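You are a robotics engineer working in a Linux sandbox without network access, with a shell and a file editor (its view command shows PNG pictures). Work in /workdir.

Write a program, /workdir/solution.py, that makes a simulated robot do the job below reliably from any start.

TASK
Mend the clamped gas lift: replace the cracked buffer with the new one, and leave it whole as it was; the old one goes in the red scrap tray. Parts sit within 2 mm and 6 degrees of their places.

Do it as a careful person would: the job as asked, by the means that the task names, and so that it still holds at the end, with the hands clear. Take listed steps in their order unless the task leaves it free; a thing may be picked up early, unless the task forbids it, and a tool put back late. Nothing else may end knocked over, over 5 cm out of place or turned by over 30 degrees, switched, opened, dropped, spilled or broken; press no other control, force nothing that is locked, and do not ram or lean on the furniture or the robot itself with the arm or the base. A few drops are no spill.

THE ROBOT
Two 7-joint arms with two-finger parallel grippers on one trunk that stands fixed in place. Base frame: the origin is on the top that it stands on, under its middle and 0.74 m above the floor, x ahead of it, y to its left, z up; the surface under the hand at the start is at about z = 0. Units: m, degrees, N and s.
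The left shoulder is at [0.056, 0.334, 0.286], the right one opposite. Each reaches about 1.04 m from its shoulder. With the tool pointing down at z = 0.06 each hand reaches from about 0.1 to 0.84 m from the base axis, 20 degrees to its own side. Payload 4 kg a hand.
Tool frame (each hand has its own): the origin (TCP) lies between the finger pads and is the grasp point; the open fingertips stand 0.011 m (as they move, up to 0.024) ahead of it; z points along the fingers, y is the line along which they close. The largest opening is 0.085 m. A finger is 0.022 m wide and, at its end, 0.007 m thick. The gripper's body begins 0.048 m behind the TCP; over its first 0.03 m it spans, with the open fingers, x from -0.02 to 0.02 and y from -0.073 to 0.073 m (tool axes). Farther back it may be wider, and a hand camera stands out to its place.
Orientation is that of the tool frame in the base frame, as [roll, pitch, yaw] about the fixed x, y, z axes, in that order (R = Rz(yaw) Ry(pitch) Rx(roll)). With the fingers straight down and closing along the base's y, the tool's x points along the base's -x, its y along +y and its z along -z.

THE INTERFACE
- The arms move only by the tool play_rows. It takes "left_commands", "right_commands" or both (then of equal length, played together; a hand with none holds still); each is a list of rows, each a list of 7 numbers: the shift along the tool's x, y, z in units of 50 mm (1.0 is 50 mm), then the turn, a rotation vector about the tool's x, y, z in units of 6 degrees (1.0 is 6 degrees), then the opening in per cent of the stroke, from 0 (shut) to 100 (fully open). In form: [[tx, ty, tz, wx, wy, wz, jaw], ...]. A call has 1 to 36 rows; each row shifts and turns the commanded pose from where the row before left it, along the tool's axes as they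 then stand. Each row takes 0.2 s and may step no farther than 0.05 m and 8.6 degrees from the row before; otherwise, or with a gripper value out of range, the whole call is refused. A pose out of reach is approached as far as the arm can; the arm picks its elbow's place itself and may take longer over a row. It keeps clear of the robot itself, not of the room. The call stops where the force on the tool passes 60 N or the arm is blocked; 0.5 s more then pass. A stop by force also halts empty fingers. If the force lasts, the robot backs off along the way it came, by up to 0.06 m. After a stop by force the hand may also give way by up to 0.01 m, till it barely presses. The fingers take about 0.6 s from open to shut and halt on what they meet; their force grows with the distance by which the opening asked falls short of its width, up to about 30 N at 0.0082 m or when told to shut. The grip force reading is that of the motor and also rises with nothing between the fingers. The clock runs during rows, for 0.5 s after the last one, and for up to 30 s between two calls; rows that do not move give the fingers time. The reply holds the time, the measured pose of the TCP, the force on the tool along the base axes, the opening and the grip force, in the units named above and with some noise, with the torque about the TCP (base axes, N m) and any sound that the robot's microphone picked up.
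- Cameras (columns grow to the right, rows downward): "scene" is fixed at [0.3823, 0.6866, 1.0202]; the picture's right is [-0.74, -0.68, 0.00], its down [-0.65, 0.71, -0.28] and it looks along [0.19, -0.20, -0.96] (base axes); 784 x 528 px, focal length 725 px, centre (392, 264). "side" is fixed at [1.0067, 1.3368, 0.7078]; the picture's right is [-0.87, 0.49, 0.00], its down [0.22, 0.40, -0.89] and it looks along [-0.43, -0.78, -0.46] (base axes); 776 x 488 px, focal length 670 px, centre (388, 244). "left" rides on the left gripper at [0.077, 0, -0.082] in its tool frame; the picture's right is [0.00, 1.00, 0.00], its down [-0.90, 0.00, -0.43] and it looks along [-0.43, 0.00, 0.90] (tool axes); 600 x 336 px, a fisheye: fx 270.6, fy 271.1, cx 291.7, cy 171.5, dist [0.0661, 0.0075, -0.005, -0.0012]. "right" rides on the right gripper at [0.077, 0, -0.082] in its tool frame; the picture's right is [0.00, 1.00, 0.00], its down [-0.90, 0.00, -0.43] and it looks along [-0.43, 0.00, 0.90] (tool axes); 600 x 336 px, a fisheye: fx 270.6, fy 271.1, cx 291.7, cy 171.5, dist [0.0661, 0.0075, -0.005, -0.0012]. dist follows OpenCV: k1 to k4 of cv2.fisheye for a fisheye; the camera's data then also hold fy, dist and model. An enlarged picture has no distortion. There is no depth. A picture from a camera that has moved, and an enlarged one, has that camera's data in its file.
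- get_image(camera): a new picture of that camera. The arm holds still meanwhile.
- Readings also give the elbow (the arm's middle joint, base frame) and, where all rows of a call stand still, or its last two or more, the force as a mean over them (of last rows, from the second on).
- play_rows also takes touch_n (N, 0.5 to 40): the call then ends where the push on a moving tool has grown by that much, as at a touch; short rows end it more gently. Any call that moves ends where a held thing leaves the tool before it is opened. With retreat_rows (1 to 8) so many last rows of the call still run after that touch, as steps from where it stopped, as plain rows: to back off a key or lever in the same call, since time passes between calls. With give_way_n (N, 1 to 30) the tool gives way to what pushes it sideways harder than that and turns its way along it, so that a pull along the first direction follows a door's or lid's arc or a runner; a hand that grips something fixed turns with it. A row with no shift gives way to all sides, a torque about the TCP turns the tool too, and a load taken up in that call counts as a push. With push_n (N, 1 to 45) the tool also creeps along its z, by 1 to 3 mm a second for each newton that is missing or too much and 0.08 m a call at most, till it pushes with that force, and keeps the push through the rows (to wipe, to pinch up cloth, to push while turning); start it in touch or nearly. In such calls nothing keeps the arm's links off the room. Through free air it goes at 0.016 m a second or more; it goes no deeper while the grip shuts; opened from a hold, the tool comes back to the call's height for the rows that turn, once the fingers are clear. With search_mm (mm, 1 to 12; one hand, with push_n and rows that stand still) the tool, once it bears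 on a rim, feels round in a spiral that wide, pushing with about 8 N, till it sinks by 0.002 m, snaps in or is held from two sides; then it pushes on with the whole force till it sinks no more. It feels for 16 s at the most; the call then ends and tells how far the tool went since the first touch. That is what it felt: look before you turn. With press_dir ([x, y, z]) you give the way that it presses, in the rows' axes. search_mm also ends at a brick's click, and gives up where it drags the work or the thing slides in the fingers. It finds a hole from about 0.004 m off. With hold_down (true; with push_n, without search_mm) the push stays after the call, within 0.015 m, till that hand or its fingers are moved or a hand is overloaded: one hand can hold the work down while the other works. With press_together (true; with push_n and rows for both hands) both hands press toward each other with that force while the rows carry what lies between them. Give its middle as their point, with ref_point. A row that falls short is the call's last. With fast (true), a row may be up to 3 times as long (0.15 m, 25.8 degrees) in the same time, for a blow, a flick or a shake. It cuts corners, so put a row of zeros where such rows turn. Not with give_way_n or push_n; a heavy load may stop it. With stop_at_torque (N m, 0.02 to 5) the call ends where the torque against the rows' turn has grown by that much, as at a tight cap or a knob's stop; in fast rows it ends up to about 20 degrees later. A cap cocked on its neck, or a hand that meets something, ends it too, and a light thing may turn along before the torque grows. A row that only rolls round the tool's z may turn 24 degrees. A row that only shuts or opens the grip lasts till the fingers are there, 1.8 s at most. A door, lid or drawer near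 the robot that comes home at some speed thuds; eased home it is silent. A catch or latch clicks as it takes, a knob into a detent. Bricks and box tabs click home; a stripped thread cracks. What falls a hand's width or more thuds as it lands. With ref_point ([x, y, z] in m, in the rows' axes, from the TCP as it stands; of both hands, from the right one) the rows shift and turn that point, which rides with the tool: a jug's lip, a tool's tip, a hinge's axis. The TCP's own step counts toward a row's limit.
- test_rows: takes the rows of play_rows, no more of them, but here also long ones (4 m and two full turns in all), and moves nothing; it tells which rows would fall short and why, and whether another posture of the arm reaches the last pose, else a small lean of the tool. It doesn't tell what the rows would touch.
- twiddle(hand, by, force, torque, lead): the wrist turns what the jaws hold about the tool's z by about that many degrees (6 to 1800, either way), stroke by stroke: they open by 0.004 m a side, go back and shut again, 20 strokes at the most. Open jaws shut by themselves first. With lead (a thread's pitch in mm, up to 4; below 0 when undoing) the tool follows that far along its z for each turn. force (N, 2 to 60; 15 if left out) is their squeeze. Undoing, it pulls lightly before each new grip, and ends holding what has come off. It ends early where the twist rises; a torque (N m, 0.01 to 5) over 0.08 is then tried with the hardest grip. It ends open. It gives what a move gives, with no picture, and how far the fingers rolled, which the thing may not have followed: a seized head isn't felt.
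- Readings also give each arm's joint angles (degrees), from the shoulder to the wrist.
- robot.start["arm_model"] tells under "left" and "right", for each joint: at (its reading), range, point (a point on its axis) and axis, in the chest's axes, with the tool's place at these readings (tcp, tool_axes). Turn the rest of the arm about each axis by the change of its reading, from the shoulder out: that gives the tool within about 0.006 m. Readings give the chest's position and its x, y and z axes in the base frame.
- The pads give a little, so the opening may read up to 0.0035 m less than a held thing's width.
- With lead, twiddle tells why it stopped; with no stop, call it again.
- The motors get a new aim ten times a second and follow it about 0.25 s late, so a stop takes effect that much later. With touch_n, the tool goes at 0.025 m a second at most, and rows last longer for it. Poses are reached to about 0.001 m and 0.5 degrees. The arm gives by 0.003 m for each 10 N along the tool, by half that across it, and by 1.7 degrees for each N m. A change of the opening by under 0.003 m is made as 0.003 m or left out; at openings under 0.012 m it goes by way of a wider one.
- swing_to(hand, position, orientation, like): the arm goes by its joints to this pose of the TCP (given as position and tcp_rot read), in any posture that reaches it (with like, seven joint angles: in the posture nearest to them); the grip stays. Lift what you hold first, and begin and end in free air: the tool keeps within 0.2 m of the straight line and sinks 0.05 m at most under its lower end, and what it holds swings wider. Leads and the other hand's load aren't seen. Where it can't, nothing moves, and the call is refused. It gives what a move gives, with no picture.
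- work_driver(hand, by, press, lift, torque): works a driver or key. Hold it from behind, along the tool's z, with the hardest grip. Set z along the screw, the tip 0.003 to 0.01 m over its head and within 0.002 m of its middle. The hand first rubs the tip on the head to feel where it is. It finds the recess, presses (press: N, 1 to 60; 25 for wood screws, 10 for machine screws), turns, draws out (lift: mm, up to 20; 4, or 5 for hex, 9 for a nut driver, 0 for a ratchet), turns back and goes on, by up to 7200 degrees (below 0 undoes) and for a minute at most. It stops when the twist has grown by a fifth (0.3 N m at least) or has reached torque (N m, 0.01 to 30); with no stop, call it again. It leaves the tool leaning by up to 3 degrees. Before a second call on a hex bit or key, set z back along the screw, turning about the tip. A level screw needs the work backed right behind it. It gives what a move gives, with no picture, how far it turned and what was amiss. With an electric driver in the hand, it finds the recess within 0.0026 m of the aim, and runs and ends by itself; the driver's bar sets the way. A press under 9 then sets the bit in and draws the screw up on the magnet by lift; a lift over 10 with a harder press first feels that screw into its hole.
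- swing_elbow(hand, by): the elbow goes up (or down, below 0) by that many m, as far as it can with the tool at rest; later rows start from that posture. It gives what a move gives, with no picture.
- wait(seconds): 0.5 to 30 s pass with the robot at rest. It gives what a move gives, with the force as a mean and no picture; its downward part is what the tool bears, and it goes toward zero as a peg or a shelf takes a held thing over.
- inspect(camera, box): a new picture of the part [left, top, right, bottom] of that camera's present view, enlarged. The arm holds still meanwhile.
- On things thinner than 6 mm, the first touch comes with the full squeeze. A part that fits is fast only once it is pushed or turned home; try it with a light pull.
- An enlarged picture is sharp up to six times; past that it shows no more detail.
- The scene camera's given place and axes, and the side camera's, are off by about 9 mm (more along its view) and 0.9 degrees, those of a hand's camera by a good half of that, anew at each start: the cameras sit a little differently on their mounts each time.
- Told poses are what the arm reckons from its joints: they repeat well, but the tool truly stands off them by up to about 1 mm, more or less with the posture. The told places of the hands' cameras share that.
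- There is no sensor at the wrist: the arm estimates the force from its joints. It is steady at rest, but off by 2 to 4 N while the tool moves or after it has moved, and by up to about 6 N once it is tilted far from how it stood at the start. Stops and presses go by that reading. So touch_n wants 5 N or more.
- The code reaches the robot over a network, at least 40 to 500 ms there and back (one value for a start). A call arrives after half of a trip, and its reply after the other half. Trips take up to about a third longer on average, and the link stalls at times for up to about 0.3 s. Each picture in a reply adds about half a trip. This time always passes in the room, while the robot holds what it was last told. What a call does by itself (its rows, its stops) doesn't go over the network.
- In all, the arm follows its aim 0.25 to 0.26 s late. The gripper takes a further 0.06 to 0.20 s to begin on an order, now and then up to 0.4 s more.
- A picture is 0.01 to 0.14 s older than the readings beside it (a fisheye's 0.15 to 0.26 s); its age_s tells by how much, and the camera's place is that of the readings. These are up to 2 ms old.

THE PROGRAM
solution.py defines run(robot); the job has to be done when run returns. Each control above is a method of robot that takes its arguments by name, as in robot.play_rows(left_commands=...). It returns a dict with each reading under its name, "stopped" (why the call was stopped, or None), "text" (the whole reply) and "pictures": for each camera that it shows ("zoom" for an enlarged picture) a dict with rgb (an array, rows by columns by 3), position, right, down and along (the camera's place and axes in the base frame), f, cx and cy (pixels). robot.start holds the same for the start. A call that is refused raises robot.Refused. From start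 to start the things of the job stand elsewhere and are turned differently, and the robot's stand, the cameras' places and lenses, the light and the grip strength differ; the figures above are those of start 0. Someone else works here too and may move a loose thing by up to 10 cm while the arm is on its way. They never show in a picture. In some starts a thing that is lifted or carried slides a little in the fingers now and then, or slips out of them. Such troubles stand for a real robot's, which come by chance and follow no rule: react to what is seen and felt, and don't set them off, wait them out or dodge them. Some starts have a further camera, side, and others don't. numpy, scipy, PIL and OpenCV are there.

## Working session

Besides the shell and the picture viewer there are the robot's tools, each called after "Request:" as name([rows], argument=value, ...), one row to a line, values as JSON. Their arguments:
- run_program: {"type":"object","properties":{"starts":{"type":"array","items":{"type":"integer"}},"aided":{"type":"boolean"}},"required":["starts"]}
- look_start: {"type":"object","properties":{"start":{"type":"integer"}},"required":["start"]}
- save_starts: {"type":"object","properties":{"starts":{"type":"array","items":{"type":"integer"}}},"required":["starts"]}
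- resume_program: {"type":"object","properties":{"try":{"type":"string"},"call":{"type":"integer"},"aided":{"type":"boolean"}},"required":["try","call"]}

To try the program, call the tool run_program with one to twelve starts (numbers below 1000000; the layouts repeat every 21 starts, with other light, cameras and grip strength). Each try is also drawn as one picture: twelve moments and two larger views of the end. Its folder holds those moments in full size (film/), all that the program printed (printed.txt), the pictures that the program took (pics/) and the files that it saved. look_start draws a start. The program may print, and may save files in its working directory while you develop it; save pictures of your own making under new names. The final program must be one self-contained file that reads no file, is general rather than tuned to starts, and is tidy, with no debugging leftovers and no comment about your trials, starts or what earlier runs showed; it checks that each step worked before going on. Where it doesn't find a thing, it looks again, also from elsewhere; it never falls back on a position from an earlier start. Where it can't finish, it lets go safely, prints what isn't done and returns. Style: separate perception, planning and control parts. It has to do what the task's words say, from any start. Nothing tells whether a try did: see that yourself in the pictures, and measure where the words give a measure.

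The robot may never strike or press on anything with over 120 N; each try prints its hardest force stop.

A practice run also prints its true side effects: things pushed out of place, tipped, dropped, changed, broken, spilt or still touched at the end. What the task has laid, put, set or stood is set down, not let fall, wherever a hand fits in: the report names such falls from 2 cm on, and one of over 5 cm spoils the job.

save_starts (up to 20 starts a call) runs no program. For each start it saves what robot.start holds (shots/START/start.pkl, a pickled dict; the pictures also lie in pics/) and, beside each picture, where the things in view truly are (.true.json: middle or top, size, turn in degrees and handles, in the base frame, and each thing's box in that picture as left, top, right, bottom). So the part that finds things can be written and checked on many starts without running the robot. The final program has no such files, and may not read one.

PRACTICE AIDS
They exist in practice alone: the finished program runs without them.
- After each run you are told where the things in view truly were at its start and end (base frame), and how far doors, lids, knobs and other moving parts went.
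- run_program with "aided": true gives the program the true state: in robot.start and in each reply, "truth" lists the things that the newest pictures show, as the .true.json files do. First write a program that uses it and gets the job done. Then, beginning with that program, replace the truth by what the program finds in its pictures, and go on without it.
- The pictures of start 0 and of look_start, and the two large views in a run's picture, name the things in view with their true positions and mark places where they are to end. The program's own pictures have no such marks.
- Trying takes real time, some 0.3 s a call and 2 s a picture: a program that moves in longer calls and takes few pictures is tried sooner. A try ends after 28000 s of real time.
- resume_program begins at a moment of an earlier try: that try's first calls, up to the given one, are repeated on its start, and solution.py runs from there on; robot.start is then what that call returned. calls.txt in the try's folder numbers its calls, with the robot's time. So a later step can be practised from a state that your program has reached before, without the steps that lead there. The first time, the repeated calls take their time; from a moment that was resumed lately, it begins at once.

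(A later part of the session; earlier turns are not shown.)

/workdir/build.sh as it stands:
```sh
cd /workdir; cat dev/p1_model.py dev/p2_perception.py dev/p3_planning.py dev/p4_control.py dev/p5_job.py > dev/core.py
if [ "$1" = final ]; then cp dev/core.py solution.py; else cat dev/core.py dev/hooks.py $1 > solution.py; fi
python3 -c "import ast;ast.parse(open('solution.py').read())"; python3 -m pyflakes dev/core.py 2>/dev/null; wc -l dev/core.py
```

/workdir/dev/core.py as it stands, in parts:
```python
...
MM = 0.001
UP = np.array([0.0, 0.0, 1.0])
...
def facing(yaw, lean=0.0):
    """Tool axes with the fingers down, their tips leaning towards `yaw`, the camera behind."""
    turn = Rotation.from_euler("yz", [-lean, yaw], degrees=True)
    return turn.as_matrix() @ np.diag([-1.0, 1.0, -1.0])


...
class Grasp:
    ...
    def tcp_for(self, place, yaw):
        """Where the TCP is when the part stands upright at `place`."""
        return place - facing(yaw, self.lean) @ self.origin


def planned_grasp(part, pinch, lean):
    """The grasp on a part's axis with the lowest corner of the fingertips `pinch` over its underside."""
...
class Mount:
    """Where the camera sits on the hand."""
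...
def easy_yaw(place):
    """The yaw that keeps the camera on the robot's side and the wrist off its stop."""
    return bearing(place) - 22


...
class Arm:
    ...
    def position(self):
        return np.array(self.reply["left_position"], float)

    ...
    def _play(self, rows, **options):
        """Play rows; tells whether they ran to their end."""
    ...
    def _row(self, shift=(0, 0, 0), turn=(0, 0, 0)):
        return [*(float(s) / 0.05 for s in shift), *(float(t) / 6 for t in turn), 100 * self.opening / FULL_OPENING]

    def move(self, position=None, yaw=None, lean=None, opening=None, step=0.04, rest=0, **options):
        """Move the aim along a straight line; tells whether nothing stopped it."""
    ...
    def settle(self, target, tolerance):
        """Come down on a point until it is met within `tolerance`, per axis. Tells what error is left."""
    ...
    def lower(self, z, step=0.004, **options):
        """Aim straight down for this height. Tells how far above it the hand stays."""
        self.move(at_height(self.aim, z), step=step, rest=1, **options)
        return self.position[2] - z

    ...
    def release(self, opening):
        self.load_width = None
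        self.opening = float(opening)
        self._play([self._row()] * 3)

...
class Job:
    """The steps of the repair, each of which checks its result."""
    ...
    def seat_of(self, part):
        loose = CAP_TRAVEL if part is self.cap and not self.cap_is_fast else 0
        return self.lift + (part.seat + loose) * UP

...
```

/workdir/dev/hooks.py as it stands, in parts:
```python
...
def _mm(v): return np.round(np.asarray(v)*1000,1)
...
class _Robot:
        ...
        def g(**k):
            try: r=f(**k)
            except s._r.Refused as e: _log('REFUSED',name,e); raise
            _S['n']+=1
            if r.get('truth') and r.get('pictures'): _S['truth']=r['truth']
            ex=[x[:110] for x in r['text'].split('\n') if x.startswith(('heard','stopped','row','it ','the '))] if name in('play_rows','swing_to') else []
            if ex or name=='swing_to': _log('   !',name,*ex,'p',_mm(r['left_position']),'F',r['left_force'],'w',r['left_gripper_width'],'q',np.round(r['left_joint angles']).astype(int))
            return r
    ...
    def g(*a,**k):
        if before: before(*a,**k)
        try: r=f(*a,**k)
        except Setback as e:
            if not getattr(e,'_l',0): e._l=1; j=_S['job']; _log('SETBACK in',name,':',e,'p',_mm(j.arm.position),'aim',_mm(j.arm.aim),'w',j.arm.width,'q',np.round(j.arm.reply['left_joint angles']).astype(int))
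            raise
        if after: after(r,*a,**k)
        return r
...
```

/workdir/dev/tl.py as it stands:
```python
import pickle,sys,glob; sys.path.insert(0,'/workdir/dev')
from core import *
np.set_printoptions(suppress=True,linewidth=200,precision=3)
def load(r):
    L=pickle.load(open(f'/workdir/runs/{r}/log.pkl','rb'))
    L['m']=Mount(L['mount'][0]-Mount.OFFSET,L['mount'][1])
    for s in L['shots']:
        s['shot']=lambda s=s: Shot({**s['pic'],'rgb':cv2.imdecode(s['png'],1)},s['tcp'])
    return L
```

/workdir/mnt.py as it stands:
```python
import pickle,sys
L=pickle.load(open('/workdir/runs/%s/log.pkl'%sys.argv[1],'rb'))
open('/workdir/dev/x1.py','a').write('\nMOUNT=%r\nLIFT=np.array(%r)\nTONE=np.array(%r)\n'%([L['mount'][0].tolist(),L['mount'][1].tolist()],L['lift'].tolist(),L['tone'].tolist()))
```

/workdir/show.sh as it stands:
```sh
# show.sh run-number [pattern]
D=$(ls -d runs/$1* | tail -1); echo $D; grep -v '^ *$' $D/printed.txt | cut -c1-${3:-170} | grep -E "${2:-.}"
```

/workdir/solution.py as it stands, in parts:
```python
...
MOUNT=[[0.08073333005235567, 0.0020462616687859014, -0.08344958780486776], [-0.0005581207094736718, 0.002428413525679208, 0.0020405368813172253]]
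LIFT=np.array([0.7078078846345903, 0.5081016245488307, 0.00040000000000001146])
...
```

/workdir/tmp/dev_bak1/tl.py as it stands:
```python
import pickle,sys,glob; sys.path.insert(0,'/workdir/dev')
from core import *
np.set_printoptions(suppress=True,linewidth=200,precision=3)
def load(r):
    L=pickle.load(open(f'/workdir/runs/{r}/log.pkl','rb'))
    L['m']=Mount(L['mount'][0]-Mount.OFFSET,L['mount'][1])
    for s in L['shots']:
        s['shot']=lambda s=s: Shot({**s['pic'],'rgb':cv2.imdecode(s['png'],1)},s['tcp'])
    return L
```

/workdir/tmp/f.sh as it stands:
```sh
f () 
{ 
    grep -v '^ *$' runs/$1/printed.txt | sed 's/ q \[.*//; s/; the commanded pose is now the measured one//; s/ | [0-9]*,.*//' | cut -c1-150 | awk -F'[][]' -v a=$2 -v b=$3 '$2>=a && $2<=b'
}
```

View /workdir/tmp/a.png

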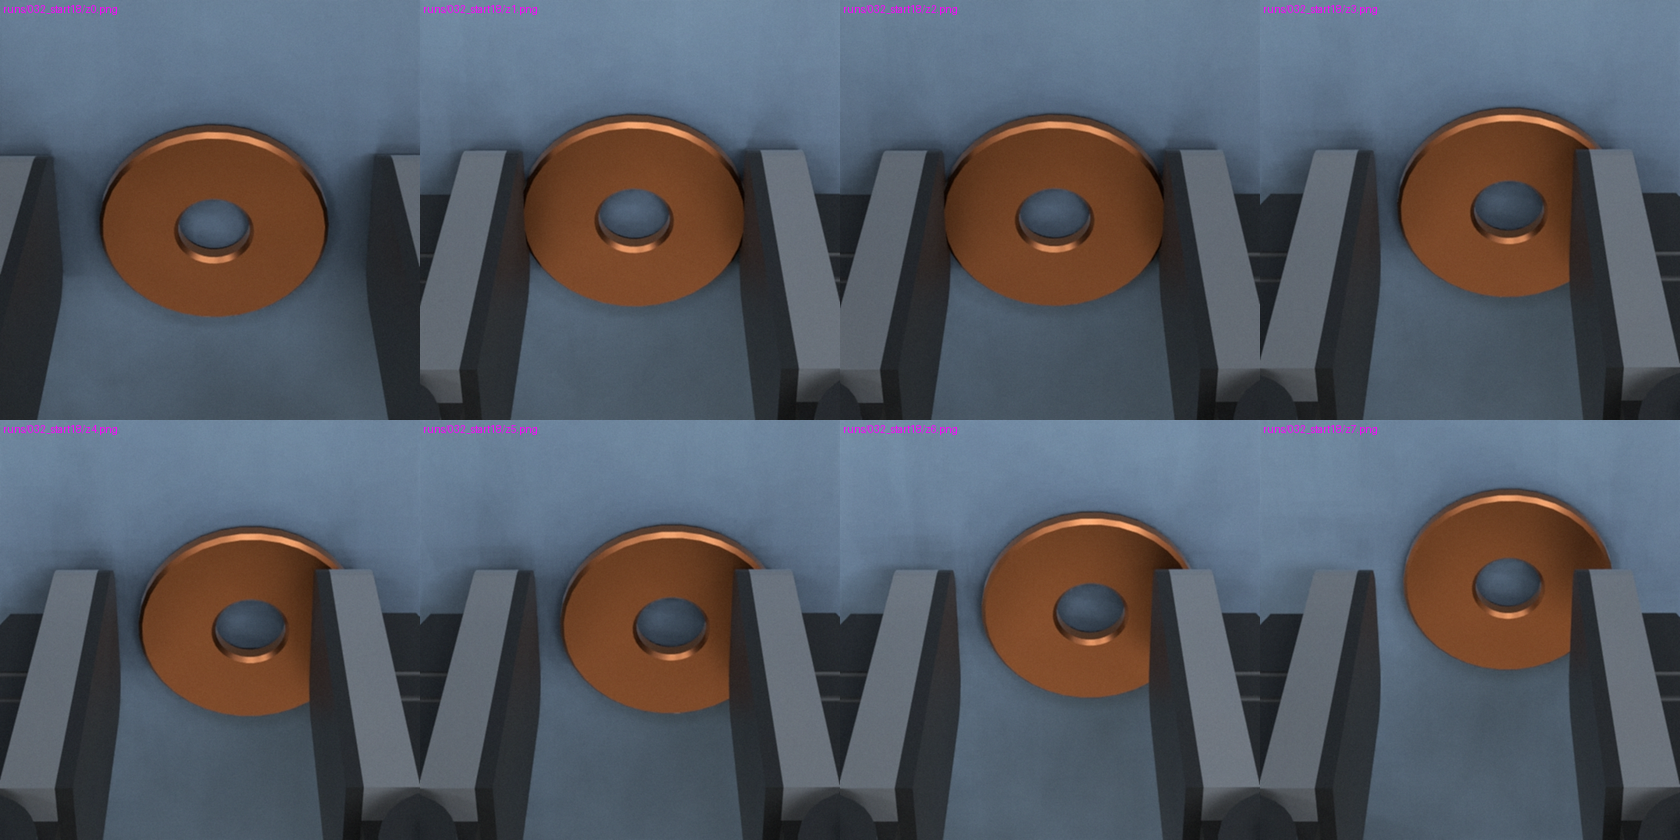

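```bash
cd /workdir/dev; cat > t7.py <<'EOF'
from tl import *
ims=[]
for a in sys.argv[1:]:
    r,ns=a.split(':'); ns=[int(n) for n in ns.split(',')]
    L=load(r)
    for s in L['shots']:
        if s['n'] in ns:
            im=s['shot']().picture['rgb']; im=cv2.resize(im,(400,400),interpolation=cv2.INTER_AREA)[...,::-1].copy(); cv2.putText(im,'%s %d w%.1f'%(r,s['n'],s['w']*1000),(3,14),0,0.5,(255,255,255)); ims.append(im)
            print(r,s['n'],s['why'][-2:],'tcp',(s['tcp']*1e3).round(1),[(t['name'][:8],(np.array(t['centre'])*1e3).round(1).tolist(),t.get('yaw'),t.get('tilt')) for t in s['truth'] or [] if ('race' in t['name'] or 'cage' in t['name']) and t['centre'][2]>0.1])
while len(ims)%4: ims.append(ims[0]*0)
cv2.imwrite('/workdir/tmp/a.png',np.vstack([np.hstack(ims[i:i+4]) for i in range(0,len(ims),4)]))
EOF
python3 t7.py 031_start5:93,104,137 031_start6:91,102 031_start12:95 031_start15:91 030_start5:93
```

```text
031_start5 93 ['shows_on_seat', 'close_look'] tcp [708.8 507.9 185.5] [('bearing ', [708.0, 508.0, 160.0], -135.0, 1), ('ball cag', [708.0, 508.0, 164.0], -135.0, 1)]
031_start5 104 ['shows_on_seat', 'close_look'] tcp [708.5 508.1 184.7] [('bearing ', [708.0, 508.0, 155.0], -137.0, 14), ('ball cag', [708.0, 508.0, 162.0], -134.0, 0)]
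031_start5 137 ['shows_on_seat', 'close_look'] tcp [708.4 508.3 185.8] [('bearing ', [708.0, 508.0, 158.0], -119.0, 0), ('ball cag', [708.0, 508.0, 162.0], -119.0, 0)]
031_start6 91 ['shows_on_seat', 'close_look'] tcp [708.2 508.3 185. ] [('bearing ', [708.0, 508.0, 159.0], -136.0, 0), ('ball cag', [708.0, 508.0, 163.0], -136.0, 0)]
031_start6 102 ['shows_on_seat', 'close_look'] tcp [708.  508.2 185.7] [('bearing ', [708.0, 508.0, 133.0], -133.0, 0), ('ball cag', [708.0, 508.0, 163.0], -134.0, 0)]
031_start12 95 ['shows_on_seat', 'close_look'] tcp [708.2 507.9 185.8] [('bearing ', [708.0, 508.0, 159.0], -135.0, 0), ('ball cag', [708.0, 508.0, 163.0], -135.0, 0)]
031_start15 91 ['shows_on_seat', 'close_look'] tcp [708.3 507.8 186.5] [('bearing ', [708.0, 508.0, 158.0], -135.0, 0), ('ball cag', [708.0, 508.0, 162.0], -135.0, 0)]
030_start5 93 ['shows_on_seat', 'close_look'] tcp [708.3 507.9 184.3] [('bearing ', [708.0, 509.0, 133.0], -142.0, 1), ('ball cag', [708.0, 508.0, 162.0], -136.0, 0)]
```

View /workdir/tmp/a.png

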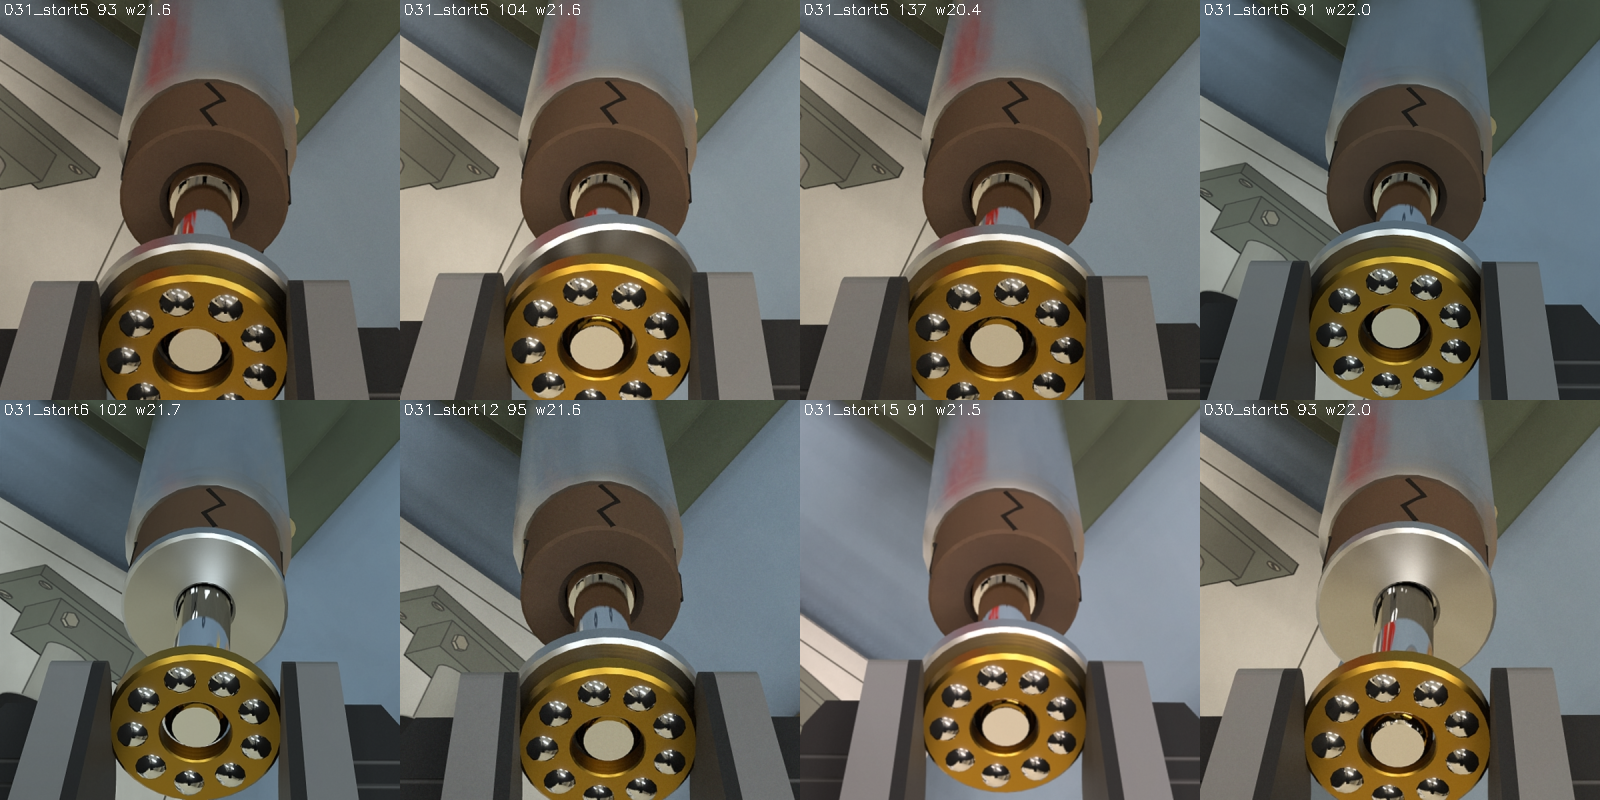

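```bash
cd /workdir; for d in runs/0{22,25,30,31}_*; do python3 - $d <<'EOF'
import sys,re
L=open(sys.argv[1]+'/printed.txt').read().split('\n')
felt=[l for l in L if 'felt' in l][:1]; 
if not felt: sys.exit()
dz=float(re.search(r'felt ([\d.]+)',felt[0])[1])-193.3
for i,l in enumerate(L):
    m=re.search(r'grip ball cage w ([\d.]+) .*?g ([\d.]+) z (1[\d.]+) settle \[(.*)\]',l)
    if m:
        nxt=[x for x in L[i:i+4] if 'seat lower' in x]
        print(sys.argv[1][5:],'liftz %.1f'%dz,'w',m[1],'g',m[2],'z-lift %.1f'%(float(m[3])-dz),'settle-z',m[4].split()[-1],'CLING' if nxt and 'False' in nxt[0] else '' if nxt else '?')
EOF
done
```

```text
022_start0 liftz 0.0 w 21.7 g 29.5 z-lift 158.9 settle-z -0.5 CLING
022_start0 liftz 0.0 w 21.7 g 29.4 z-lift 158.6 settle-z 0.3 
022_start2 liftz 0.1 w 21.2 g 42.7 z-lift 158.4 settle-z 0.5 
025_start3 liftz 0.1 w 20.3 g 40.1 z-lift 158.5 settle-z 0.4 
025_start4 liftz 0.9 w 21.6 g 42.7 z-lift 158.9 settle-z 0.2 
025_start5 liftz 0.1 w 22.0 g 32.2 z-lift 159.2 settle-z 0.1 
025_start6 liftz -0.3 w 21.7 g 30.9 z-lift 158.5 settle-z 0.2 CLING
025_start6 liftz -0.3 w 21.7 g 31.4 z-lift 159.0 settle-z -0.3 
025_start7 liftz 0.5 w 21.8 g 40.7 z-lift 159.1 settle-z -0.3 
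030_start1 liftz 0.3 w 21.6 g 16.8 z-lift 158.9 settle-z -0.2 
030_start4 liftz 0.8 w 21.6 g 21.2 z-lift 159.3 settle-z -0.3 
030_start5 liftz 0.2 w 22.0 g 17.5 z-lift 159.3 settle-z -0.4 
030_start7 liftz 0.5 w 21.8 g 18.1 z-lift 158.9 settle-z -0.3 
030_start8 liftz 0.9 w 21.6 g 20.4 z-lift 158.8 settle-z -0.2 
030_start9 liftz 0.5 w 21.6 g 18.4 z-lift 159.0 settle-z 0.4 
031_start10 liftz -0.1 w 22.0 g 19.0 z-lift 158.9 settle-z -0.3 
031_start11 liftz 0.3 w 21.6 g 19.8 z-lift 159.2 settle-z -0.6 
031_start12 liftz 0.4 w 21.6 g 18.3 z-lift 158.8 settle-z -0.1 CLING
031_start12 liftz 0.4 w 21.6 g 18.1 z-lift 159.5 settle-z -0.4 
031_start13 liftz 0.1 w 21.6 g 18.2 z-lift 159.1 settle-z -0.3 
031_start14 liftz -0.3 w 21.6 g 19.5 z-lift 158.4 settle-z 0.5 
031_start15 liftz 1.5 w 21.5 g 18.2 z-lift 159.2 settle-z -0.1 CLING
031_start15 liftz 1.5 w 21.5 g 18.5 z-lift 158.7 settle-z 0.5 
031_start17 liftz 0.3 w 21.6 g 17.4 z-lift 158.7 settle-z 0.1 
031_start18 liftz 0.4 w 21.6 g 17.8 z-lift 158.7 settle-z -0.4 
031_start19 liftz 0.3 w 21.6 g 17.4 z-lift 159.2 settle-z -0.4 
031_start5 liftz 0.1 w 21.6 g 18.0 z-lift 158.7 settle-z -0.2 CLING
031_start5 liftz 0.1 w 21.6 g 18.1 z-lift 159.0 settle-z 0.1 CLING
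031_start5 liftz 0.1 w 21.6 g 17.2 z-lift 159.3 settle-z -0.4 CLING
031_start5 liftz 0.1 w 21.6 g 18.1 z-lift 158.7 settle-z 0.2 CLING
031_start5 liftz 0.1 w 20.4 g 17.1 z-lift 159.7 settle-z -0.7 CLING
031_start5 liftz 0.1 w 20.4 g 17.4 z-lift 158.9 settle-z -0.6 CLING
031_start6 liftz 0.1 w 22.0 g 18.0 z-lift 158.4 settle-z 0.4 CLING
031_start6 liftz 0.1 w 21.7 g 18.0 z-lift 159.3 settle-z -0.6 
```

```bash
cd /workdir; . tmp/f.sh; f 031_start5 84 94; sed -n '84,93p' runs/031_start5/calls.txt; cat > dev/x1.py <<'EOF'


def run(robot):
    robot=_Robot(robot)
    job=Job(robot); arm=job.arm
    job.lift=LIFT; job.mount=Mount(np.array(MOUNT[0])-Mount.OFFSET,np.array(MOUNT[1]))
    part=job.parts[4]; arm.opening=part.opening
    def tr(tag):
        r=robot.get_image(camera='left')
        print(tag,'z',_mm(arm.position[2]),'F',arm.reply['left_force'],'w',arm.width,'g',arm.reply['left_grasp_force'],[(t['name'][:4],_mm(t['centre'])[2],t.get('yaw'),t.get('tilt')) for t in r['truth'] if ('race' in t['name'] or 'cage' in t['name']) and t['centre'][2]>0.1])
    yaw=easy_yaw(LIFT); g=planned_grasp(part,part.pinch,0); tcp=g.tcp_for(job.seat_of(part),yaw)
    arm.aim=tcp.copy(); tr('before')
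    arm.opening=part.squeeze; arm._play([arm._row()]*6); tr('grip')
    arm.move(tcp+0.012*UP,step=0.006); tr('lift')
    arm.move(rest=20); tr('wait')
    for k in range(2):
        arm._play([arm._row(turn=(0,0,20)),arm._row(turn=(0,0,-20))]*2); tr('twist')
    for d in ([1.5,0,0],[-1.5,0,0],[0,1.5,0],[0,-1.5,0]):
        arm.move(tcp+0.012*UP+np.array(d)*MM,rest=1); tr(f'side{d}')
    arm.move(tcp+0.012*UP)
    arm.opening=0; arm._play([arm._row()]*3); tr('squeeze')
    for lean in (5,10,-5,-10):
        arm.move(g.tcp_for(job.seat_of(part),yaw)*0+job.seat_of(part)+0.012*UP-facing(yaw,lean)@g.origin,lean=lean,rest=1); tr(f'lean{lean}')
    print(' '*2500)
EOF
python3 mnt.py 031_start5; sh build.sh dev/x1.py
```

```text
[84]   set [466.3 416.2   0.1] yaw -71 lean 0 room 12
[91] grip ball cage w 21.6 ask 19.1 g 18.0 z 158.8 settle [-0.3  0.2 -0.2]/4
[93]   seat lower race False [-1.4 -0.3] 0.24
[94] SETBACK in take_off : the lower race clings to the ball cage p [708.6 507.9 159.8] aim [708.4 507.8 159.7] w 0.0216
[94] RECOVER ball cage
[94]   seated dz [ 0.2 -0.2  1.1] F [-2.0, 0.4, 0.9]
84 173.8 s play_rows
85 175.3 s play_rows
86 178.5 s play_rows
87 180.6 s play_rows
88 182.1 s play_rows
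89 183.1 s play_rows
90 184.4 s play_rows
91 186.7 s play_rows
92 188.5 s play_rows
93 188.7 s inspect
1355 dev/core.py
```

Request:
resume_program(try="031_start5", call=90, aided=true)

```text
start 5: the program ran to its end; ended at 215 s after 31 calls; force stops 0; side effects: gl cage is still touched; picture: runs/033_start5/film.png
truly, at the start (base frame, m): new buffer middle [0.48, 0.482, 0.008], turned 168.0 degrees; outer sleeve middle [0.708, 0.508, 0.094], turned -135.0 degrees; copper washer middle [0.708, 0.508, 0.153], turned -135.0 degrees; retaining cap middle [0.708, 0.508, 0.163], turned -135.0 degrees; scrap tray top [0.582, 0.401, 0.004], turned -130.0 degrees; red scrap tray middle [0.582, 0.401, 0.013], turned -130.0 degrees
truly, at the end (base frame, m): new buffer middle [0.48, 0.482, 0.008], turned 168.0 degrees; bearing race middle [0.708, 0.508, 0.133], turned -135.0 degrees; ball cage middle [0.708, 0.508, 0.149], turned -119.0 degrees; bearing race middle [0.466, 0.416, 0.002], turned 164.0 degrees; outer sleeve middle [0.419, 0.254, 0.058], turned -163.0 degrees; copper washer middle [0.491, 0.315, 0.001], turned 133.0 degrees; retaining cap middle [0.567, 0.536, 0.007], turned 141.0 degrees; cracked buffer middle [0.708, 0.508, 0.123], turned -135.0 degrees; scrap tray top [0.582, 0.401, 0.004], turned -130.0 degrees; red scrap tray middle [0.582, 0.401, 0.013], turned -130.0 degrees; leaflet middle [0.686, 0.275, 0.133], turned -135.0 degrees
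```

```bash
cd /workdir; sh show.sh 033 . 200
```

```text
runs/033_start5
before z 158.7 F [-0.7, 0.5, 1.3] w 0.0316 g 0.1 [('bear', np.float64(133.0), -135.0, 0), ('ball', np.float64(137.0), -135.0, 0)]
grip z 158.8 F [-0.7, 0.6, 1.3] w 0.0216 g 18.3 [('bear', np.float64(132.0), -135.0, 1), ('ball', np.float64(137.0), -135.0, 0)]
lift z 171.4 F [-0.7, 0.0, -0.1] w 0.0216 g 17.8 [('bear', np.float64(133.0), -135.0, 0), ('ball', np.float64(149.0), -135.0, 0)]
wait z 170.9 F [-0.7, -0.1, -0.1] w 0.0216 g 17.6 [('bear', np.float64(133.0), -135.0, 0), ('ball', np.float64(149.0), -135.0, 0)]
twist z 170.7 F [-0.7, -1.3, -0.2] w 0.0216 g 17.6 [('bear', np.float64(133.0), -135.0, 0), ('ball', np.float64(148.0), -134.0, 0)]
twist z 170.4 F [-1.5, 0.6, -1.7] w 0.0216 g 16.8 [('bear', np.float64(133.0), -135.0, 0), ('ball', np.float64(148.0), -133.0, 0)]
side[1.5, 0, 0] z 170.5 F [-3.8, -0.8, -1.0] w 0.0216 g 17.6 [('bear', np.float64(133.0), -135.0, 0), ('ball', np.float64(148.0), -132.0, 0)]
side[-1.5, 0, 0] z 170.2 F [-1.4, 0.0, -0.9] w 0.0204 g 14.7 [('bear', np.float64(133.0), -135.0, 0), ('ball', np.float64(148.0), -119.0, 0)]
side[0, 1.5, 0] z 170.9 F [-5.7, -1.9, 0.2] w 0.0204 g 17.9 [('bear', np.float64(133.0), -135.0, 0), ('ball', np.float64(149.0), -119.0, 1)]
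side[0, -1.5, 0] z 170.8 F [-4.7, 0.8, -0.5] w 0.0204 g 18.5 [('bear', np.float64(133.0), -135.0, 0), ('ball', np.float64(149.0), -119.0, 1)]
squeeze z 170.8 F [-5.2, -0.6, 0.0] w 0.0204 g 31.3 [('bear', np.float64(133.0), -135.0, 0), ('ball', np.float64(148.0), -119.0, 1)]
lean5 z 169.9 F [-4.2, -0.1, -0.4] w 0.0204 g 31.7 [('bear', np.float64(133.0), -135.0, 0), ('ball', np.float64(148.0), -119.0, 4)]
lean10 z 170.3 F [-3.6, 0.6, -0.3] w 0.0204 g 31.5 [('bear', np.float64(133.0), -135.0, 0), ('ball', np.float64(148.0), -119.0, 8)]
lean-5 z 171.6 F [-6.7, -0.9, 1.1] w 0.0204 g 31.6 [('bear', np.float64(133.0), -135.0, 0), ('ball', np.float64(149.0), -119.0, 7)]
lean-10 z 171.7 F [-7.6, 0.3, 1.1] w 0.0204 g 31.3 [('bear', np.float64(133.0), -135.0, 0), ('ball', np.float64(149.0), -119.0, 9)]
```

```bash
cd /workdir; cat > dev/x1.py <<'EOF'


def run(robot):
    robot=_Robot(robot)
    job=Job(robot); arm=job.arm
    job.lift=LIFT; job.mount=Mount(np.array(MOUNT[0])-Mount.OFFSET,np.array(MOUNT[1]))
    part=job.parts[4]; arm.opening=part.opening
    def tr(tag):
        r=robot.get_image(camera='left'); T=[t for t in r['truth'] if ('race' in t['name'] or 'cage' in t['name']) and t['centre'][2]>0.1]
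        print(tag,'z',_mm(arm.position[2]),'F',arm.reply['left_force'],'w',arm.width,'g',arm.reply['left_grasp_force'],[(t['name'][:4],float(_mm(t['centre'])[2]),t.get('yaw'),t.get('tilt')) for t in T])
        return min(t['centre'][2] for t in T)>0.137
    yaw=easy_yaw(LIFT); g=planned_grasp(part,part.pinch,0); tcp=g.tcp_for(job.seat_of(part),yaw)
    arm.aim=tcp.copy(); up=tcp+0.015*UP
    def remedies():
        arm.move(rest=20); yield 'wait'
        for k in range(2):
            arm._play([arm._row(turn=(0,0,24)),arm._row(turn=(0,0,-24))]*2); yield 'twist'
        for d in ([1.2,0,0],[-1.2,0,0],[0,1.2,0],[0,-1.2,0]):
            arm.move(up+np.array(d)*MM,rest=1); yield f'side{d}'
        arm.move(up)
        for lean in (5,10,-5,-10,0):
            arm.move(job.seat_of(part)+0.015*UP-facing(yaw,lean)@g.origin,lean=lean,rest=1); yield f'lean{lean}'
        arm.opening=0; arm._play([arm._row()]*3); yield 'squeeze'
    for n in range(10):
        if n: arm.settle(tcp,[1.2*MM,1.2*MM,0.7*MM])
        arm.opening=part.squeeze; arm._play([arm._row()]*6)
        arm.move(up,step=0.006)
        if tr('lift'):
            for tag in remedies():
                if not tr('   '+tag): break
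        arm.move(up,yaw,0); arm.lower(tcp[2]+MM); arm.release(part.opening)
    print(' '*2500)
EOF
python3 mnt.py 031_start5; sh build.sh dev/x1.py
```

```text
1355 dev/core.py
```

Request:
resume_program(try="031_start5", call=90, aided=true)

```text
start 5: the program ran to its end; ended at 293 s after 79 calls; force stops 0; side effects: none; picture: runs/034_start5/film.png
truly, at the start (base frame, m): new buffer middle [0.48, 0.482, 0.008], turned 168.0 degrees; outer sleeve middle [0.708, 0.508, 0.094], turned -135.0 degrees; copper washer middle [0.708, 0.508, 0.153], turned -135.0 degrees; retaining cap middle [0.708, 0.508, 0.163], turned -135.0 degrees; scrap tray top [0.582, 0.401, 0.004], turned -130.0 degrees; red scrap tray middle [0.582, 0.401, 0.013], turned -130.0 degrees
truly, at the end (base frame, m): new buffer middle [0.48, 0.482, 0.008], turned 168.0 degrees; bearing race middle [0.708, 0.508, 0.133], turned -137.0 degrees; ball cage middle [0.708, 0.508, 0.137], turned -119.0 degrees; bearing race middle [0.466, 0.416, 0.002], turned 164.0 degrees; outer sleeve middle [0.419, 0.254, 0.058], turned -163.0 degrees; copper washer middle [0.491, 0.315, 0.001], turned 133.0 degrees; retaining cap middle [0.567, 0.536, 0.007], turned 141.0 degrees; cracked buffer middle [0.708, 0.508, 0.123], turned -135.0 degrees; scrap tray top [0.582, 0.401, 0.004], turned -130.0 degrees; red scrap tray middle [0.582, 0.401, 0.013], turned -130.0 degrees; leaflet middle [0.686, 0.275, 0.133], turned -135.0 degrees
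```

```bash
cd /workdir; sh show.sh 034 . 200
```

```text
runs/034_start5
lift z 174.0 F [-0.7, -0.1, -1.4] w 0.0216 g 17.6 [('bear', 133.0, -135.0, 0), ('ball', 152.0, -134.0, 0)]
lift z 174.0 F [-1.4, 0.8, -0.4] w 0.0216 g 17.9 [('bear', 133.0, -135.0, 0), ('ball', 152.0, -133.0, 0)]
lift z 173.3 F [-2.2, -0.4, 0.3] w 0.0216 g 17.7 [('bear', 133.0, -135.0, 0), ('ball', 151.0, -130.0, 0)]
lift z 173.9 F [-1.5, -0.7, -0.8] w 0.0212 g 17.4 [('bear', 133.0, -135.0, 0), ('ball', 151.0, -129.0, 0)]
lift z 174.1 F [-1.3, 0.7, -0.9] w 0.0204 g 4.8 [('bear', 133.0, -137.0, 0), ('ball', 152.0, -120.0, 0)]
lift z 173.5 F [-1.8, 1.1, -0.1] w 0.0204 g 16.8 [('bear', 133.0, -137.0, 0), ('ball', 151.0, -120.0, 0)]
lift z 173.8 F [-1.1, 0.1, -0.1] w 0.0204 g 4.3 [('bear', 133.0, -137.0, 0), ('ball', 151.0, -120.0, 0)]
lift z 174.3 F [-1.4, 1.4, 0.0] w 0.0204 g 17.3 [('bear', 133.0, -137.0, 0), ('ball', 152.0, -120.0, 0)]
lift z 173.7 F [-1.5, 0.3, -0.2] w 0.0204 g 17.7 [('bear', 133.0, -137.0, 0), ('ball', 151.0, -120.0, 0)]
lift z 173.9 F [-1.5, 1.1, -0.3] w 0.0204 g 17.1 [('bear', 133.0, -137.0, 0), ('ball', 151.0, -119.0, 1)]
```

```bash
cd /workdir; for s in 16 5 6 10 11 12 13 14 15 17 18 19; do echo -n "$s: "; grep 'grip ' runs/031_start$s/printed.txt | sed -E 's/.*grip (.).* w ([0-9.]+) ask [0-9.]+ g ([0-9.]+).*/\1\2:\3/' | tr '\n' ' '; echo; done
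sed -i 's/    for n in range(10):/    up=tcp+0.022*UP; arm.opening=part.squeeze; arm.move(up)\n    for n in range(3):/; s/        arm.opening=part.squeeze; arm._play(\[arm._row()\]\*6)/        if n: arm.opening=part.squeeze; arm._play([arm._row()]*6)/; s/    arm.aim=tcp.copy(); up/    up/; s/+0.015\*UP-facing/+0.022*UP-facing/' dev/x1.py; sh build.sh dev/x1.py
```

```text
16: c17.7:21.8 c27.5:5.9 s49.6:22.6 u24.4:5.7 u23.2:3.5 u24.1:3.8 u24.1:4.8 
5: c17.6:31.8 c27.6:18.2 s49.6:31.9 u24.8:18.0 b21.6:18.0 b21.6:18.1 b21.6:17.2 b21.6:18.1 b20.4:17.1 b20.4:17.4 
6: c17.5:30.4 c27.7:17.5 s49.8:31.2 u24.7:16.8 b22.0:18.0 b21.7:18.0 l24.7:17.5 c23.6:31.0 n18.2:30.3 l24.3:17.3 b21.7:18.2 u24.7:17.5 s49.0:30.9 c27.7:17.4 c27.4:17.6 c17.5:30.7 
10: c17.6:28.4 c27.7:19.3 s49.7:28.3 u24.8:18.4 b22.0:19.0 l24.8:18.6 c23.8:28.6 n19.4:29.1 l24.8:19.1 b21.6:16.6 u23.0:18.6 s49.7:29.0 c27.7:18.8 c27.4:18.0 c17.6:28.6 
11: c17.6:42.2 c27.6:19.4 s49.2:41.8 u24.8:20.3 b21.6:19.8 l24.8:19.9 c23.6:42.3 n17.2:41.6 l24.8:20.3 b21.6:19.9 u24.4:20.0 s49.2:41.3 c27.6:20.7 c27.6:21.2 c27.2:19.3 c26.0:16.9 c17.6:41.4 
12: c17.6:39.6 c27.7:18.4 s49.6:39.7 u24.9:17.9 b21.6:18.3 b21.6:18.1 l24.9:18.3 c23.5:39.5 n18.5:39.3 l24.4:18.3 l23.2:18.2 b20.4:18.6 u24.9:18.8 s49.6:39.8 c27.7:17.3 c27.2:17.9 c17.9:39.5 
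13: c17.7:24.3 c27.6:18.7 s49.7:24.9 u24.8:18.0 b21.6:18.2 l24.8:18.3 c23.7:24.9 n18.9:25.2 l24.4:17.9 b20.5:18.4 b20.5:19.2 u24.8:19.4 s49.7:24.6 c27.6:18.3 c17.7:24.9 
14: c17.6:42.3 c27.7:20.0 s49.7:41.9 u24.8:20.3 b21.6:19.5 l24.8:20.3 c23.8:41.5 n18.0:41.6 l24.5:20.1 b20.5:10.6 u23.0:20.0 s49.7:42.5 c25.9:19.6 c17.6:42.0 
15: c17.8:39.1 c27.8:18.5 s49.6:38.9 u24.8:18.1 b21.5:18.2 b21.5:18.5 l24.8:18.5 c23.7:39.1 n19.6:38.7 l24.4:16.7 b21.5:17.3 
17: c17.6:35.6 c27.7:17.0 s49.7:35.6 u24.8:17.7 b21.6:17.4 l24.8:17.2 c23.8:35.6 n18.0:35.9 l24.8:17.3 b21.6:16.8 u24.5:20.9 
18: c17.6:31.6 c27.6:17.9 s49.6:31.8 u24.8:18.0 b21.6:17.8 l24.8:17.9 c23.7:31.6 n19.2:32.3 l24.4:18.1 b21.6:17.6 u24.8:18.3 s49.6:32.1 c27.6:18.5 c27.6:17.9 c27.6:17.8 c28.0:18.9 c27.6:18.1 c27.6:18.7 c18.1:31.2 
19: c17.6:38.5 c27.6:18.8 s49.6:38.7 u24.8:18.0 b21.6:17.4 l24.8:18.1 c23.6:38.9 n19.2:39.0 l24.8:18.4 b21.6:17.0 u24.4:18.6 s49.6:38.6 c26.0:18.7 c28.0:20.0 c27.6:18.5 
1355 dev/core.py
```

Request:
resume_program(try="031_start5", call=93, aided=true)

```text
start 5: the program ran to its end; ended at 228 s after 27 calls; force stops 0; side effects: none; picture: runs/035_start5/film.png
truly, at the start (base frame, m): new buffer middle [0.48, 0.482, 0.008], turned 168.0 degrees; outer sleeve middle [0.708, 0.508, 0.094], turned -135.0 degrees; copper washer middle [0.708, 0.508, 0.153], turned -135.0 degrees; retaining cap middle [0.708, 0.508, 0.163], turned -135.0 degrees; scrap tray top [0.582, 0.401, 0.004], turned -130.0 degrees; red scrap tray middle [0.582, 0.401, 0.013], turned -130.0 degrees
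truly, at the end (base frame, m): new buffer middle [0.48, 0.482, 0.008], turned 168.0 degrees; bearing race middle [0.708, 0.508, 0.132], turned -149.0 degrees; ball cage middle [0.708, 0.509, 0.137], turned -120.0 degrees; bearing race middle [0.466, 0.416, 0.002], turned 164.0 degrees; outer sleeve middle [0.419, 0.254, 0.058], turned -163.0 degrees; copper washer middle [0.491, 0.315, 0.001], turned 133.0 degrees; retaining cap middle [0.567, 0.536, 0.007], turned 141.0 degrees; cracked buffer middle [0.708, 0.508, 0.123], turned -135.0 degrees; scrap tray top [0.582, 0.401, 0.004], turned -130.0 degrees; red scrap tray middle [0.582, 0.401, 0.013], turned -130.0 degrees; leaflet middle [0.686, 0.275, 0.133], turned -135.0 degrees
```

```bash
cd /workdir; sh show.sh 035 . 200
```

```text
runs/035_start5
lift z 180.2 F [2.0, -0.5, 1.9] w 0.0216 g 17.7 [('bear', 154.0, -135.0, 1), ('ball', 158.0, -135.0, 1)]
   wait z 180.2 F [2.3, -0.5, 1.4] w 0.0216 g 17.9 [('bear', 154.0, -135.0, 1), ('ball', 158.0, -135.0, 1)]
   twist z 180.7 F [1.7, -0.4, -0.1] w 0.0216 g 18.0 [('bear', 133.0, -149.0, 2), ('ball', 158.0, -135.0, 1)]
lift z 180.3 F [-2.0, -0.3, -0.1] w 0.0216 g 18.1 [('bear', 133.0, -149.0, 1), ('ball', 158.0, -130.0, 1)]
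lift z 181.1 F [-0.7, 0.1, -0.3] w 0.0212 g 17.4 [('bear', 133.0, -149.0, 2), ('ball', 159.0, -129.0, 1)]
```

View /workdir/runs/031_start15/film.png

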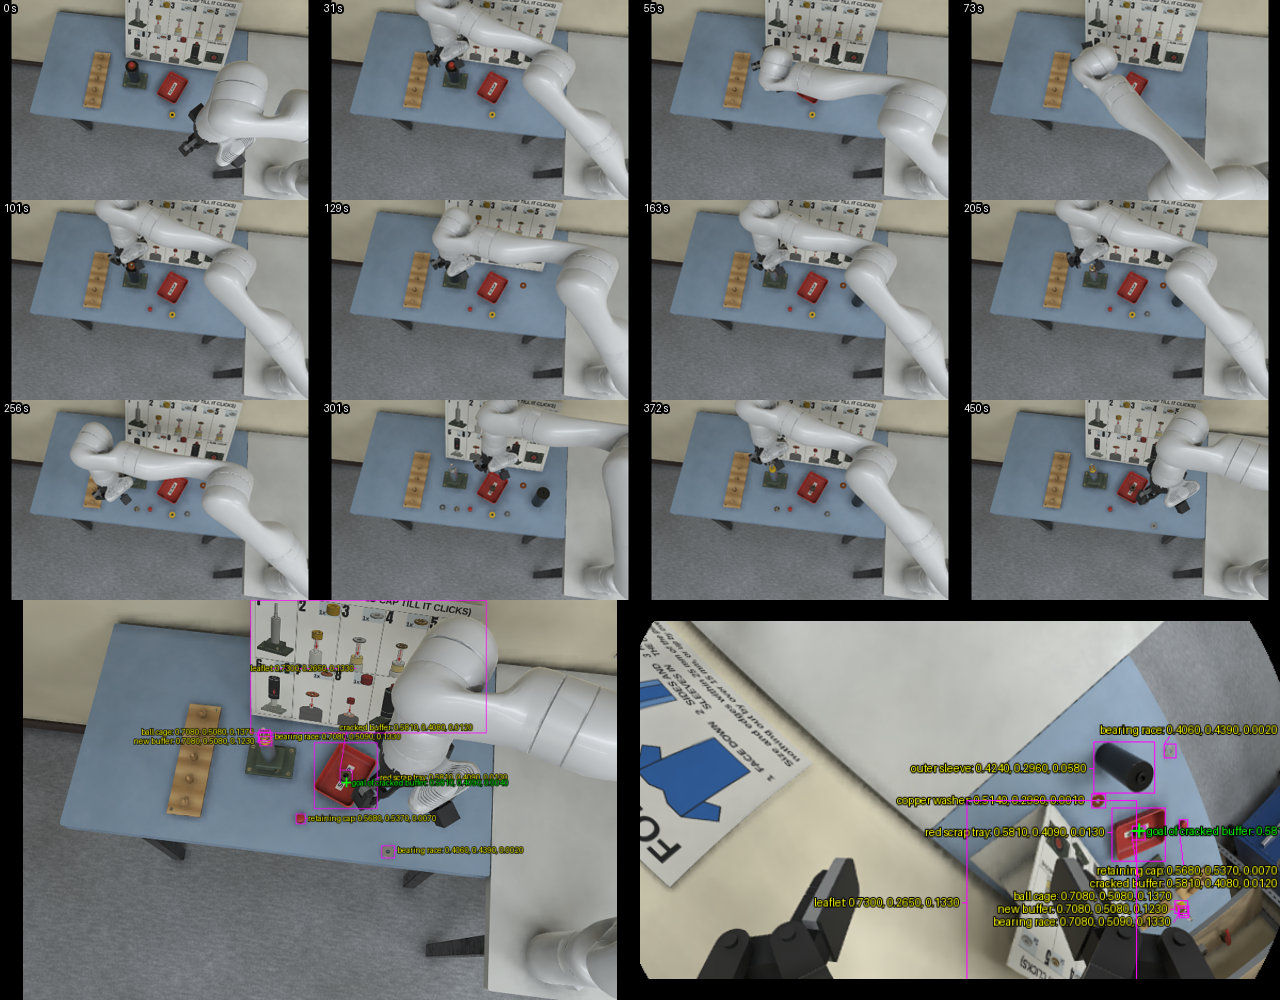

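```bash
cd /workdir; . tmp/f.sh; f 031_start15 218 240; echo; f 031_start13 192 240; echo; f 031_start17 200 232; echo; f 031_start19 255 300
```

```text
[219]   seen upper race [460.4 428.    1.5] -> [460.1 428.5   1.5] [0.58] [0.14, -0.2, -0.18]
[222]   seen upper race [460.1 428.5   1.5] -> [460.  428.4   1.5] [0.58] [0.15, -0.23, -0.1] | yaw -9 lean 0 room 12
[226] SETBACK in close_on : the fingers didn't close on the upper race p [460.7 429.9  24.8] aim [460.  428.4  20.6] w 0.0352
[226] RECOVER upper race
[230]   seen upper race [460.1 428.5   1.5] -> None [0.01, 0.01] [0.0, 0.0, 0.0]
[231]   seen upper race [406.4 438.    1.5] -> [406.7 439.5   1.5] [0.57] [0.12, -0.14, -0.09] | yaw -9 lean 0 room 12
[234]   seen upper race [406.7 439.5   1.5] -> [406.5 439.    1.5] [0.58] [0.14, -0.19, -0.17]

[193]   seen ball cage [585.9 464.5   0.1] -> [587.3 464.9   0.1] [0.72] [0.39, -1.12, -0.38]
[196]   seen ball cage [587.3 464.9   0.1] -> [587.  464.6   0.1] [0.68] [0.4, -1.2, -0.42] | yaw -23 lean 0 room 12
[200] SETBACK in close_on : the fingers didn't close on the ball cage p [587.9 464.4  23.9] aim [587.  464.6  19.3] w 0.032
[200] RECOVER ball cage
[203]    ! swing_to p [587.  465.1 265.8] F [-0.1, -0.9, -0.7] w 0.032
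[206]   seen ball cage [587.3 464.9   0.1] -> [587.  465.1   0.1] [0.72] [0.4, -1.11, -0.38]
[209]   seen ball cage [587.  465.1   0.1] -> [586.6 464.7   0.1] [0.68] [0.4, -1.2, -0.39] | yaw -23 lean 0 room 12
[212] grip ball cage w 20.5 ask 19.1 g 18.4 z 24.0 settle 
[214]    ! play_rows stopped in row 5 (left hand): the held thing left the tool p [586.9 464.6 181.9] F [-0.1, -0.6, -1.3] w 0.0191
[214] SETBACK in move : it left the fingers p [586.9 464.6 181.9] aim [586.9 464.6 181.9] w 0.0191
[214] RECOVER ball cage
[219]   seen ball cage [586.9 464.6   0.1] -> [584.4 460.4   0.1] [0.72] [0.4, -1.12, -0.4]
[222]   seen ball cage [584.4 460.4   0.1] -> [584.2 460.2   0.1] [0.68] [0.4, -1.18, -0.34] | yaw -24 lean 0 room 12
[226] SETBACK in close_on : the fingers didn't close on the ball cage p [585.1 460.6  23.8] aim [584.2 460.2  19.3] w 0.032
[226] RECOVER ball cage
[230]   seen ball cage [584.4 460.4   0.1] -> [584.3 461.    0.1] [0.72] [0.39, -1.13, -0.37]
[233]   seen ball cage [584.3 461.    0.1] -> [584.6 461.    0.1] [0.68] [0.4, -1.19, -0.42] | yaw -23 lean 0 room 12
[236] grip ball cage w 20.5 ask 19.1 g 19.2 z 23.9 settle 
[240]   grasp [ 0.4 -0.  23. ] -> [ 0.7  0.  24.6] lean 0.0->0.0 score 0.66 w 20.5

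[201]   seat ball cage True [ 0.2 -0.3] 0.52
[204]   seen upper race [508.2 446.    0.3] -> [507.7 446.7   0.3] [0.59] [0.15, -0.21, -0.11]
[207]   seen upper race [507.7 446.7   0.3] -> None [0.03, 0.06] [-0.0, 0.0, -0.13] | yaw -8 lean 0 room 12
[207] SETBACK in fetch : the upper race isn't where it was p [507.5 446.7  55.7] aim [507.7 446.7  55.5] w 0.0353
[207] RECOVER upper race
[211]   seen upper race [507.7 446.7   0.3] -> None [0.03, 0.03] [-0.0, 0.0, -0.03]
[212]   seen upper race [508.2 500.    0.3] -> [510.1 501.3   0.3] [0.54] [0.14, -0.18, -0.17] | yaw -8 lean 0 room 12
[215]   seen upper race [510.1 501.3   0.3] -> [510.  501.    0.3] [0.57] [0.15, -0.19, -0.13]
[218]   seen upper race [510.  501.    0.3] -> [509.8 500.6   0.3] [0.74] [0.11, -0.1, 0.47] | yaw -197 lean 0 room 12
[221] grip upper race w 24.5 ask 21.7 g 20.9 z 23.8 settle 
[224]    ! play_rows heard: thud stopped in row 23 (left hand): the held thing left the tool p [669.  506.4 206.3] F [-0.6, -0.9, -1.5] w 0.0216
[224] SETBACK in move : it left the fingers p [669.  506.4 206.3] aim [669.  506.4 206.3] w 0.0216
[224] RECOVER upper race
[227]   seat upper race False [-2.2  0.1] 0.29
[230]   seen upper race [708.2 508.    0.3] -> None [0.09, 0.13] [0.01, -0.05, -0.41]
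[231]   seen upper race [698.2 464.    0.3] -> None [0.23, 0.28] [0.02, -0.25, -0.56] | yaw -197 lean 0 room 12
[232]   seen upper race [718.2 552.    0.3] -> None [0.18, 0.21] [0.01, -0.23, -0.47] | yaw -197 lean 0 room 12

[256]   seen copper washer [585.9 434.2   0.3] -> [586.2 434.4   0.3] [0.72] [0.65, -0.66, -0.75]
[259]   seen copper washer [586.2 434.4   0.3] -> [586.8 434.9   0.3] [0.67] [0.66, -0.68, -0.71] | yaw -11 lean 0 room 12
[262] grip copper washer w 26.0 ask 24.2 g 18.7 z 23.8 settle 
[265]    ! play_rows heard: thud stopped in row 3 (left hand): the held thing left the tool p [665.3 481.5 207.6] F [1.0, -0.3, -1.3] w 0.0244
[265] SETBACK in move : it left the fingers p [665.3 481.5 207.6] aim [665.3 481.5 207.6] w 0.0244
[265] RECOVER copper washer
[269]   seen copper washer [665.3 481.5   0.3] -> None [0.13, 0.13] [0.03, -0.26, -0.61]
[270]   seen copper washer [623.9 452.2   0.3] -> [623.7 452.7   0.3] [0.74] [0.65, -0.65, -0.66] | yaw -11 lean 0 room 12
[273]   seen copper washer [623.7 452.7   0.3] -> [623.7 452.7   0.3] [0.73] [0.65, -0.65, -0.74]
[276]   seen copper washer [623.7 452.7   0.3] -> [624.4 452.9   0.3] [0.68] [0.66, -0.67, -0.64] | yaw -25 lean 0 room 5
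[279]    ! play_rows stopped in row 4 (left hand): the held thing left the tool p [627.5 453.5  26.3] F [-1.0, 0.6, 2.0] w 0.024
[280] SETBACK in close_on : the fingers didn't close on the copper washer p [627.4 453.6  25.2] aim [627.5 453.5  26.3] w 0.038
[280] RECOVER copper washer
[284]   seen copper washer [623.7 452.7   0.3] -> [626.1 456.1   0.3] [0.72] [0.66, -0.65, -0.74]
[287]   seen copper washer [626.1 456.1   0.3] -> None [0.02, 0.05] [-0.01, 0.0, -0.07] | yaw -25 lean 0 room 5
[287] SETBACK in fetch : the copper washer isn't where it was p [625.4 456.4  54.6] aim [626.1 456.1  54.7] w 0.038
[287] RECOVER copper washer
[291]   seen copper washer [626.1 456.1   0.3] -> None [0.01, 0.02] [-0.01, -0.0, -0.07]
[292]   seen copper washer [605.9 546.2   0.3] -> [606.9 546.8   0.3] [0.7] [0.63, -0.59, -0.67] | yaw -25 lean 0 room 5
[295]   seen copper washer [606.9 546.8   0.3] -> [607.1 546.6   0.3] [0.72] [0.64, -0.64, -0.66]
[298]   seen copper washer [607.1 546.6   0.3] -> [607.3 546.8   0.3] [0.67] [0.66, -0.68, -0.74] | yaw -76 lean 0 room 12
```

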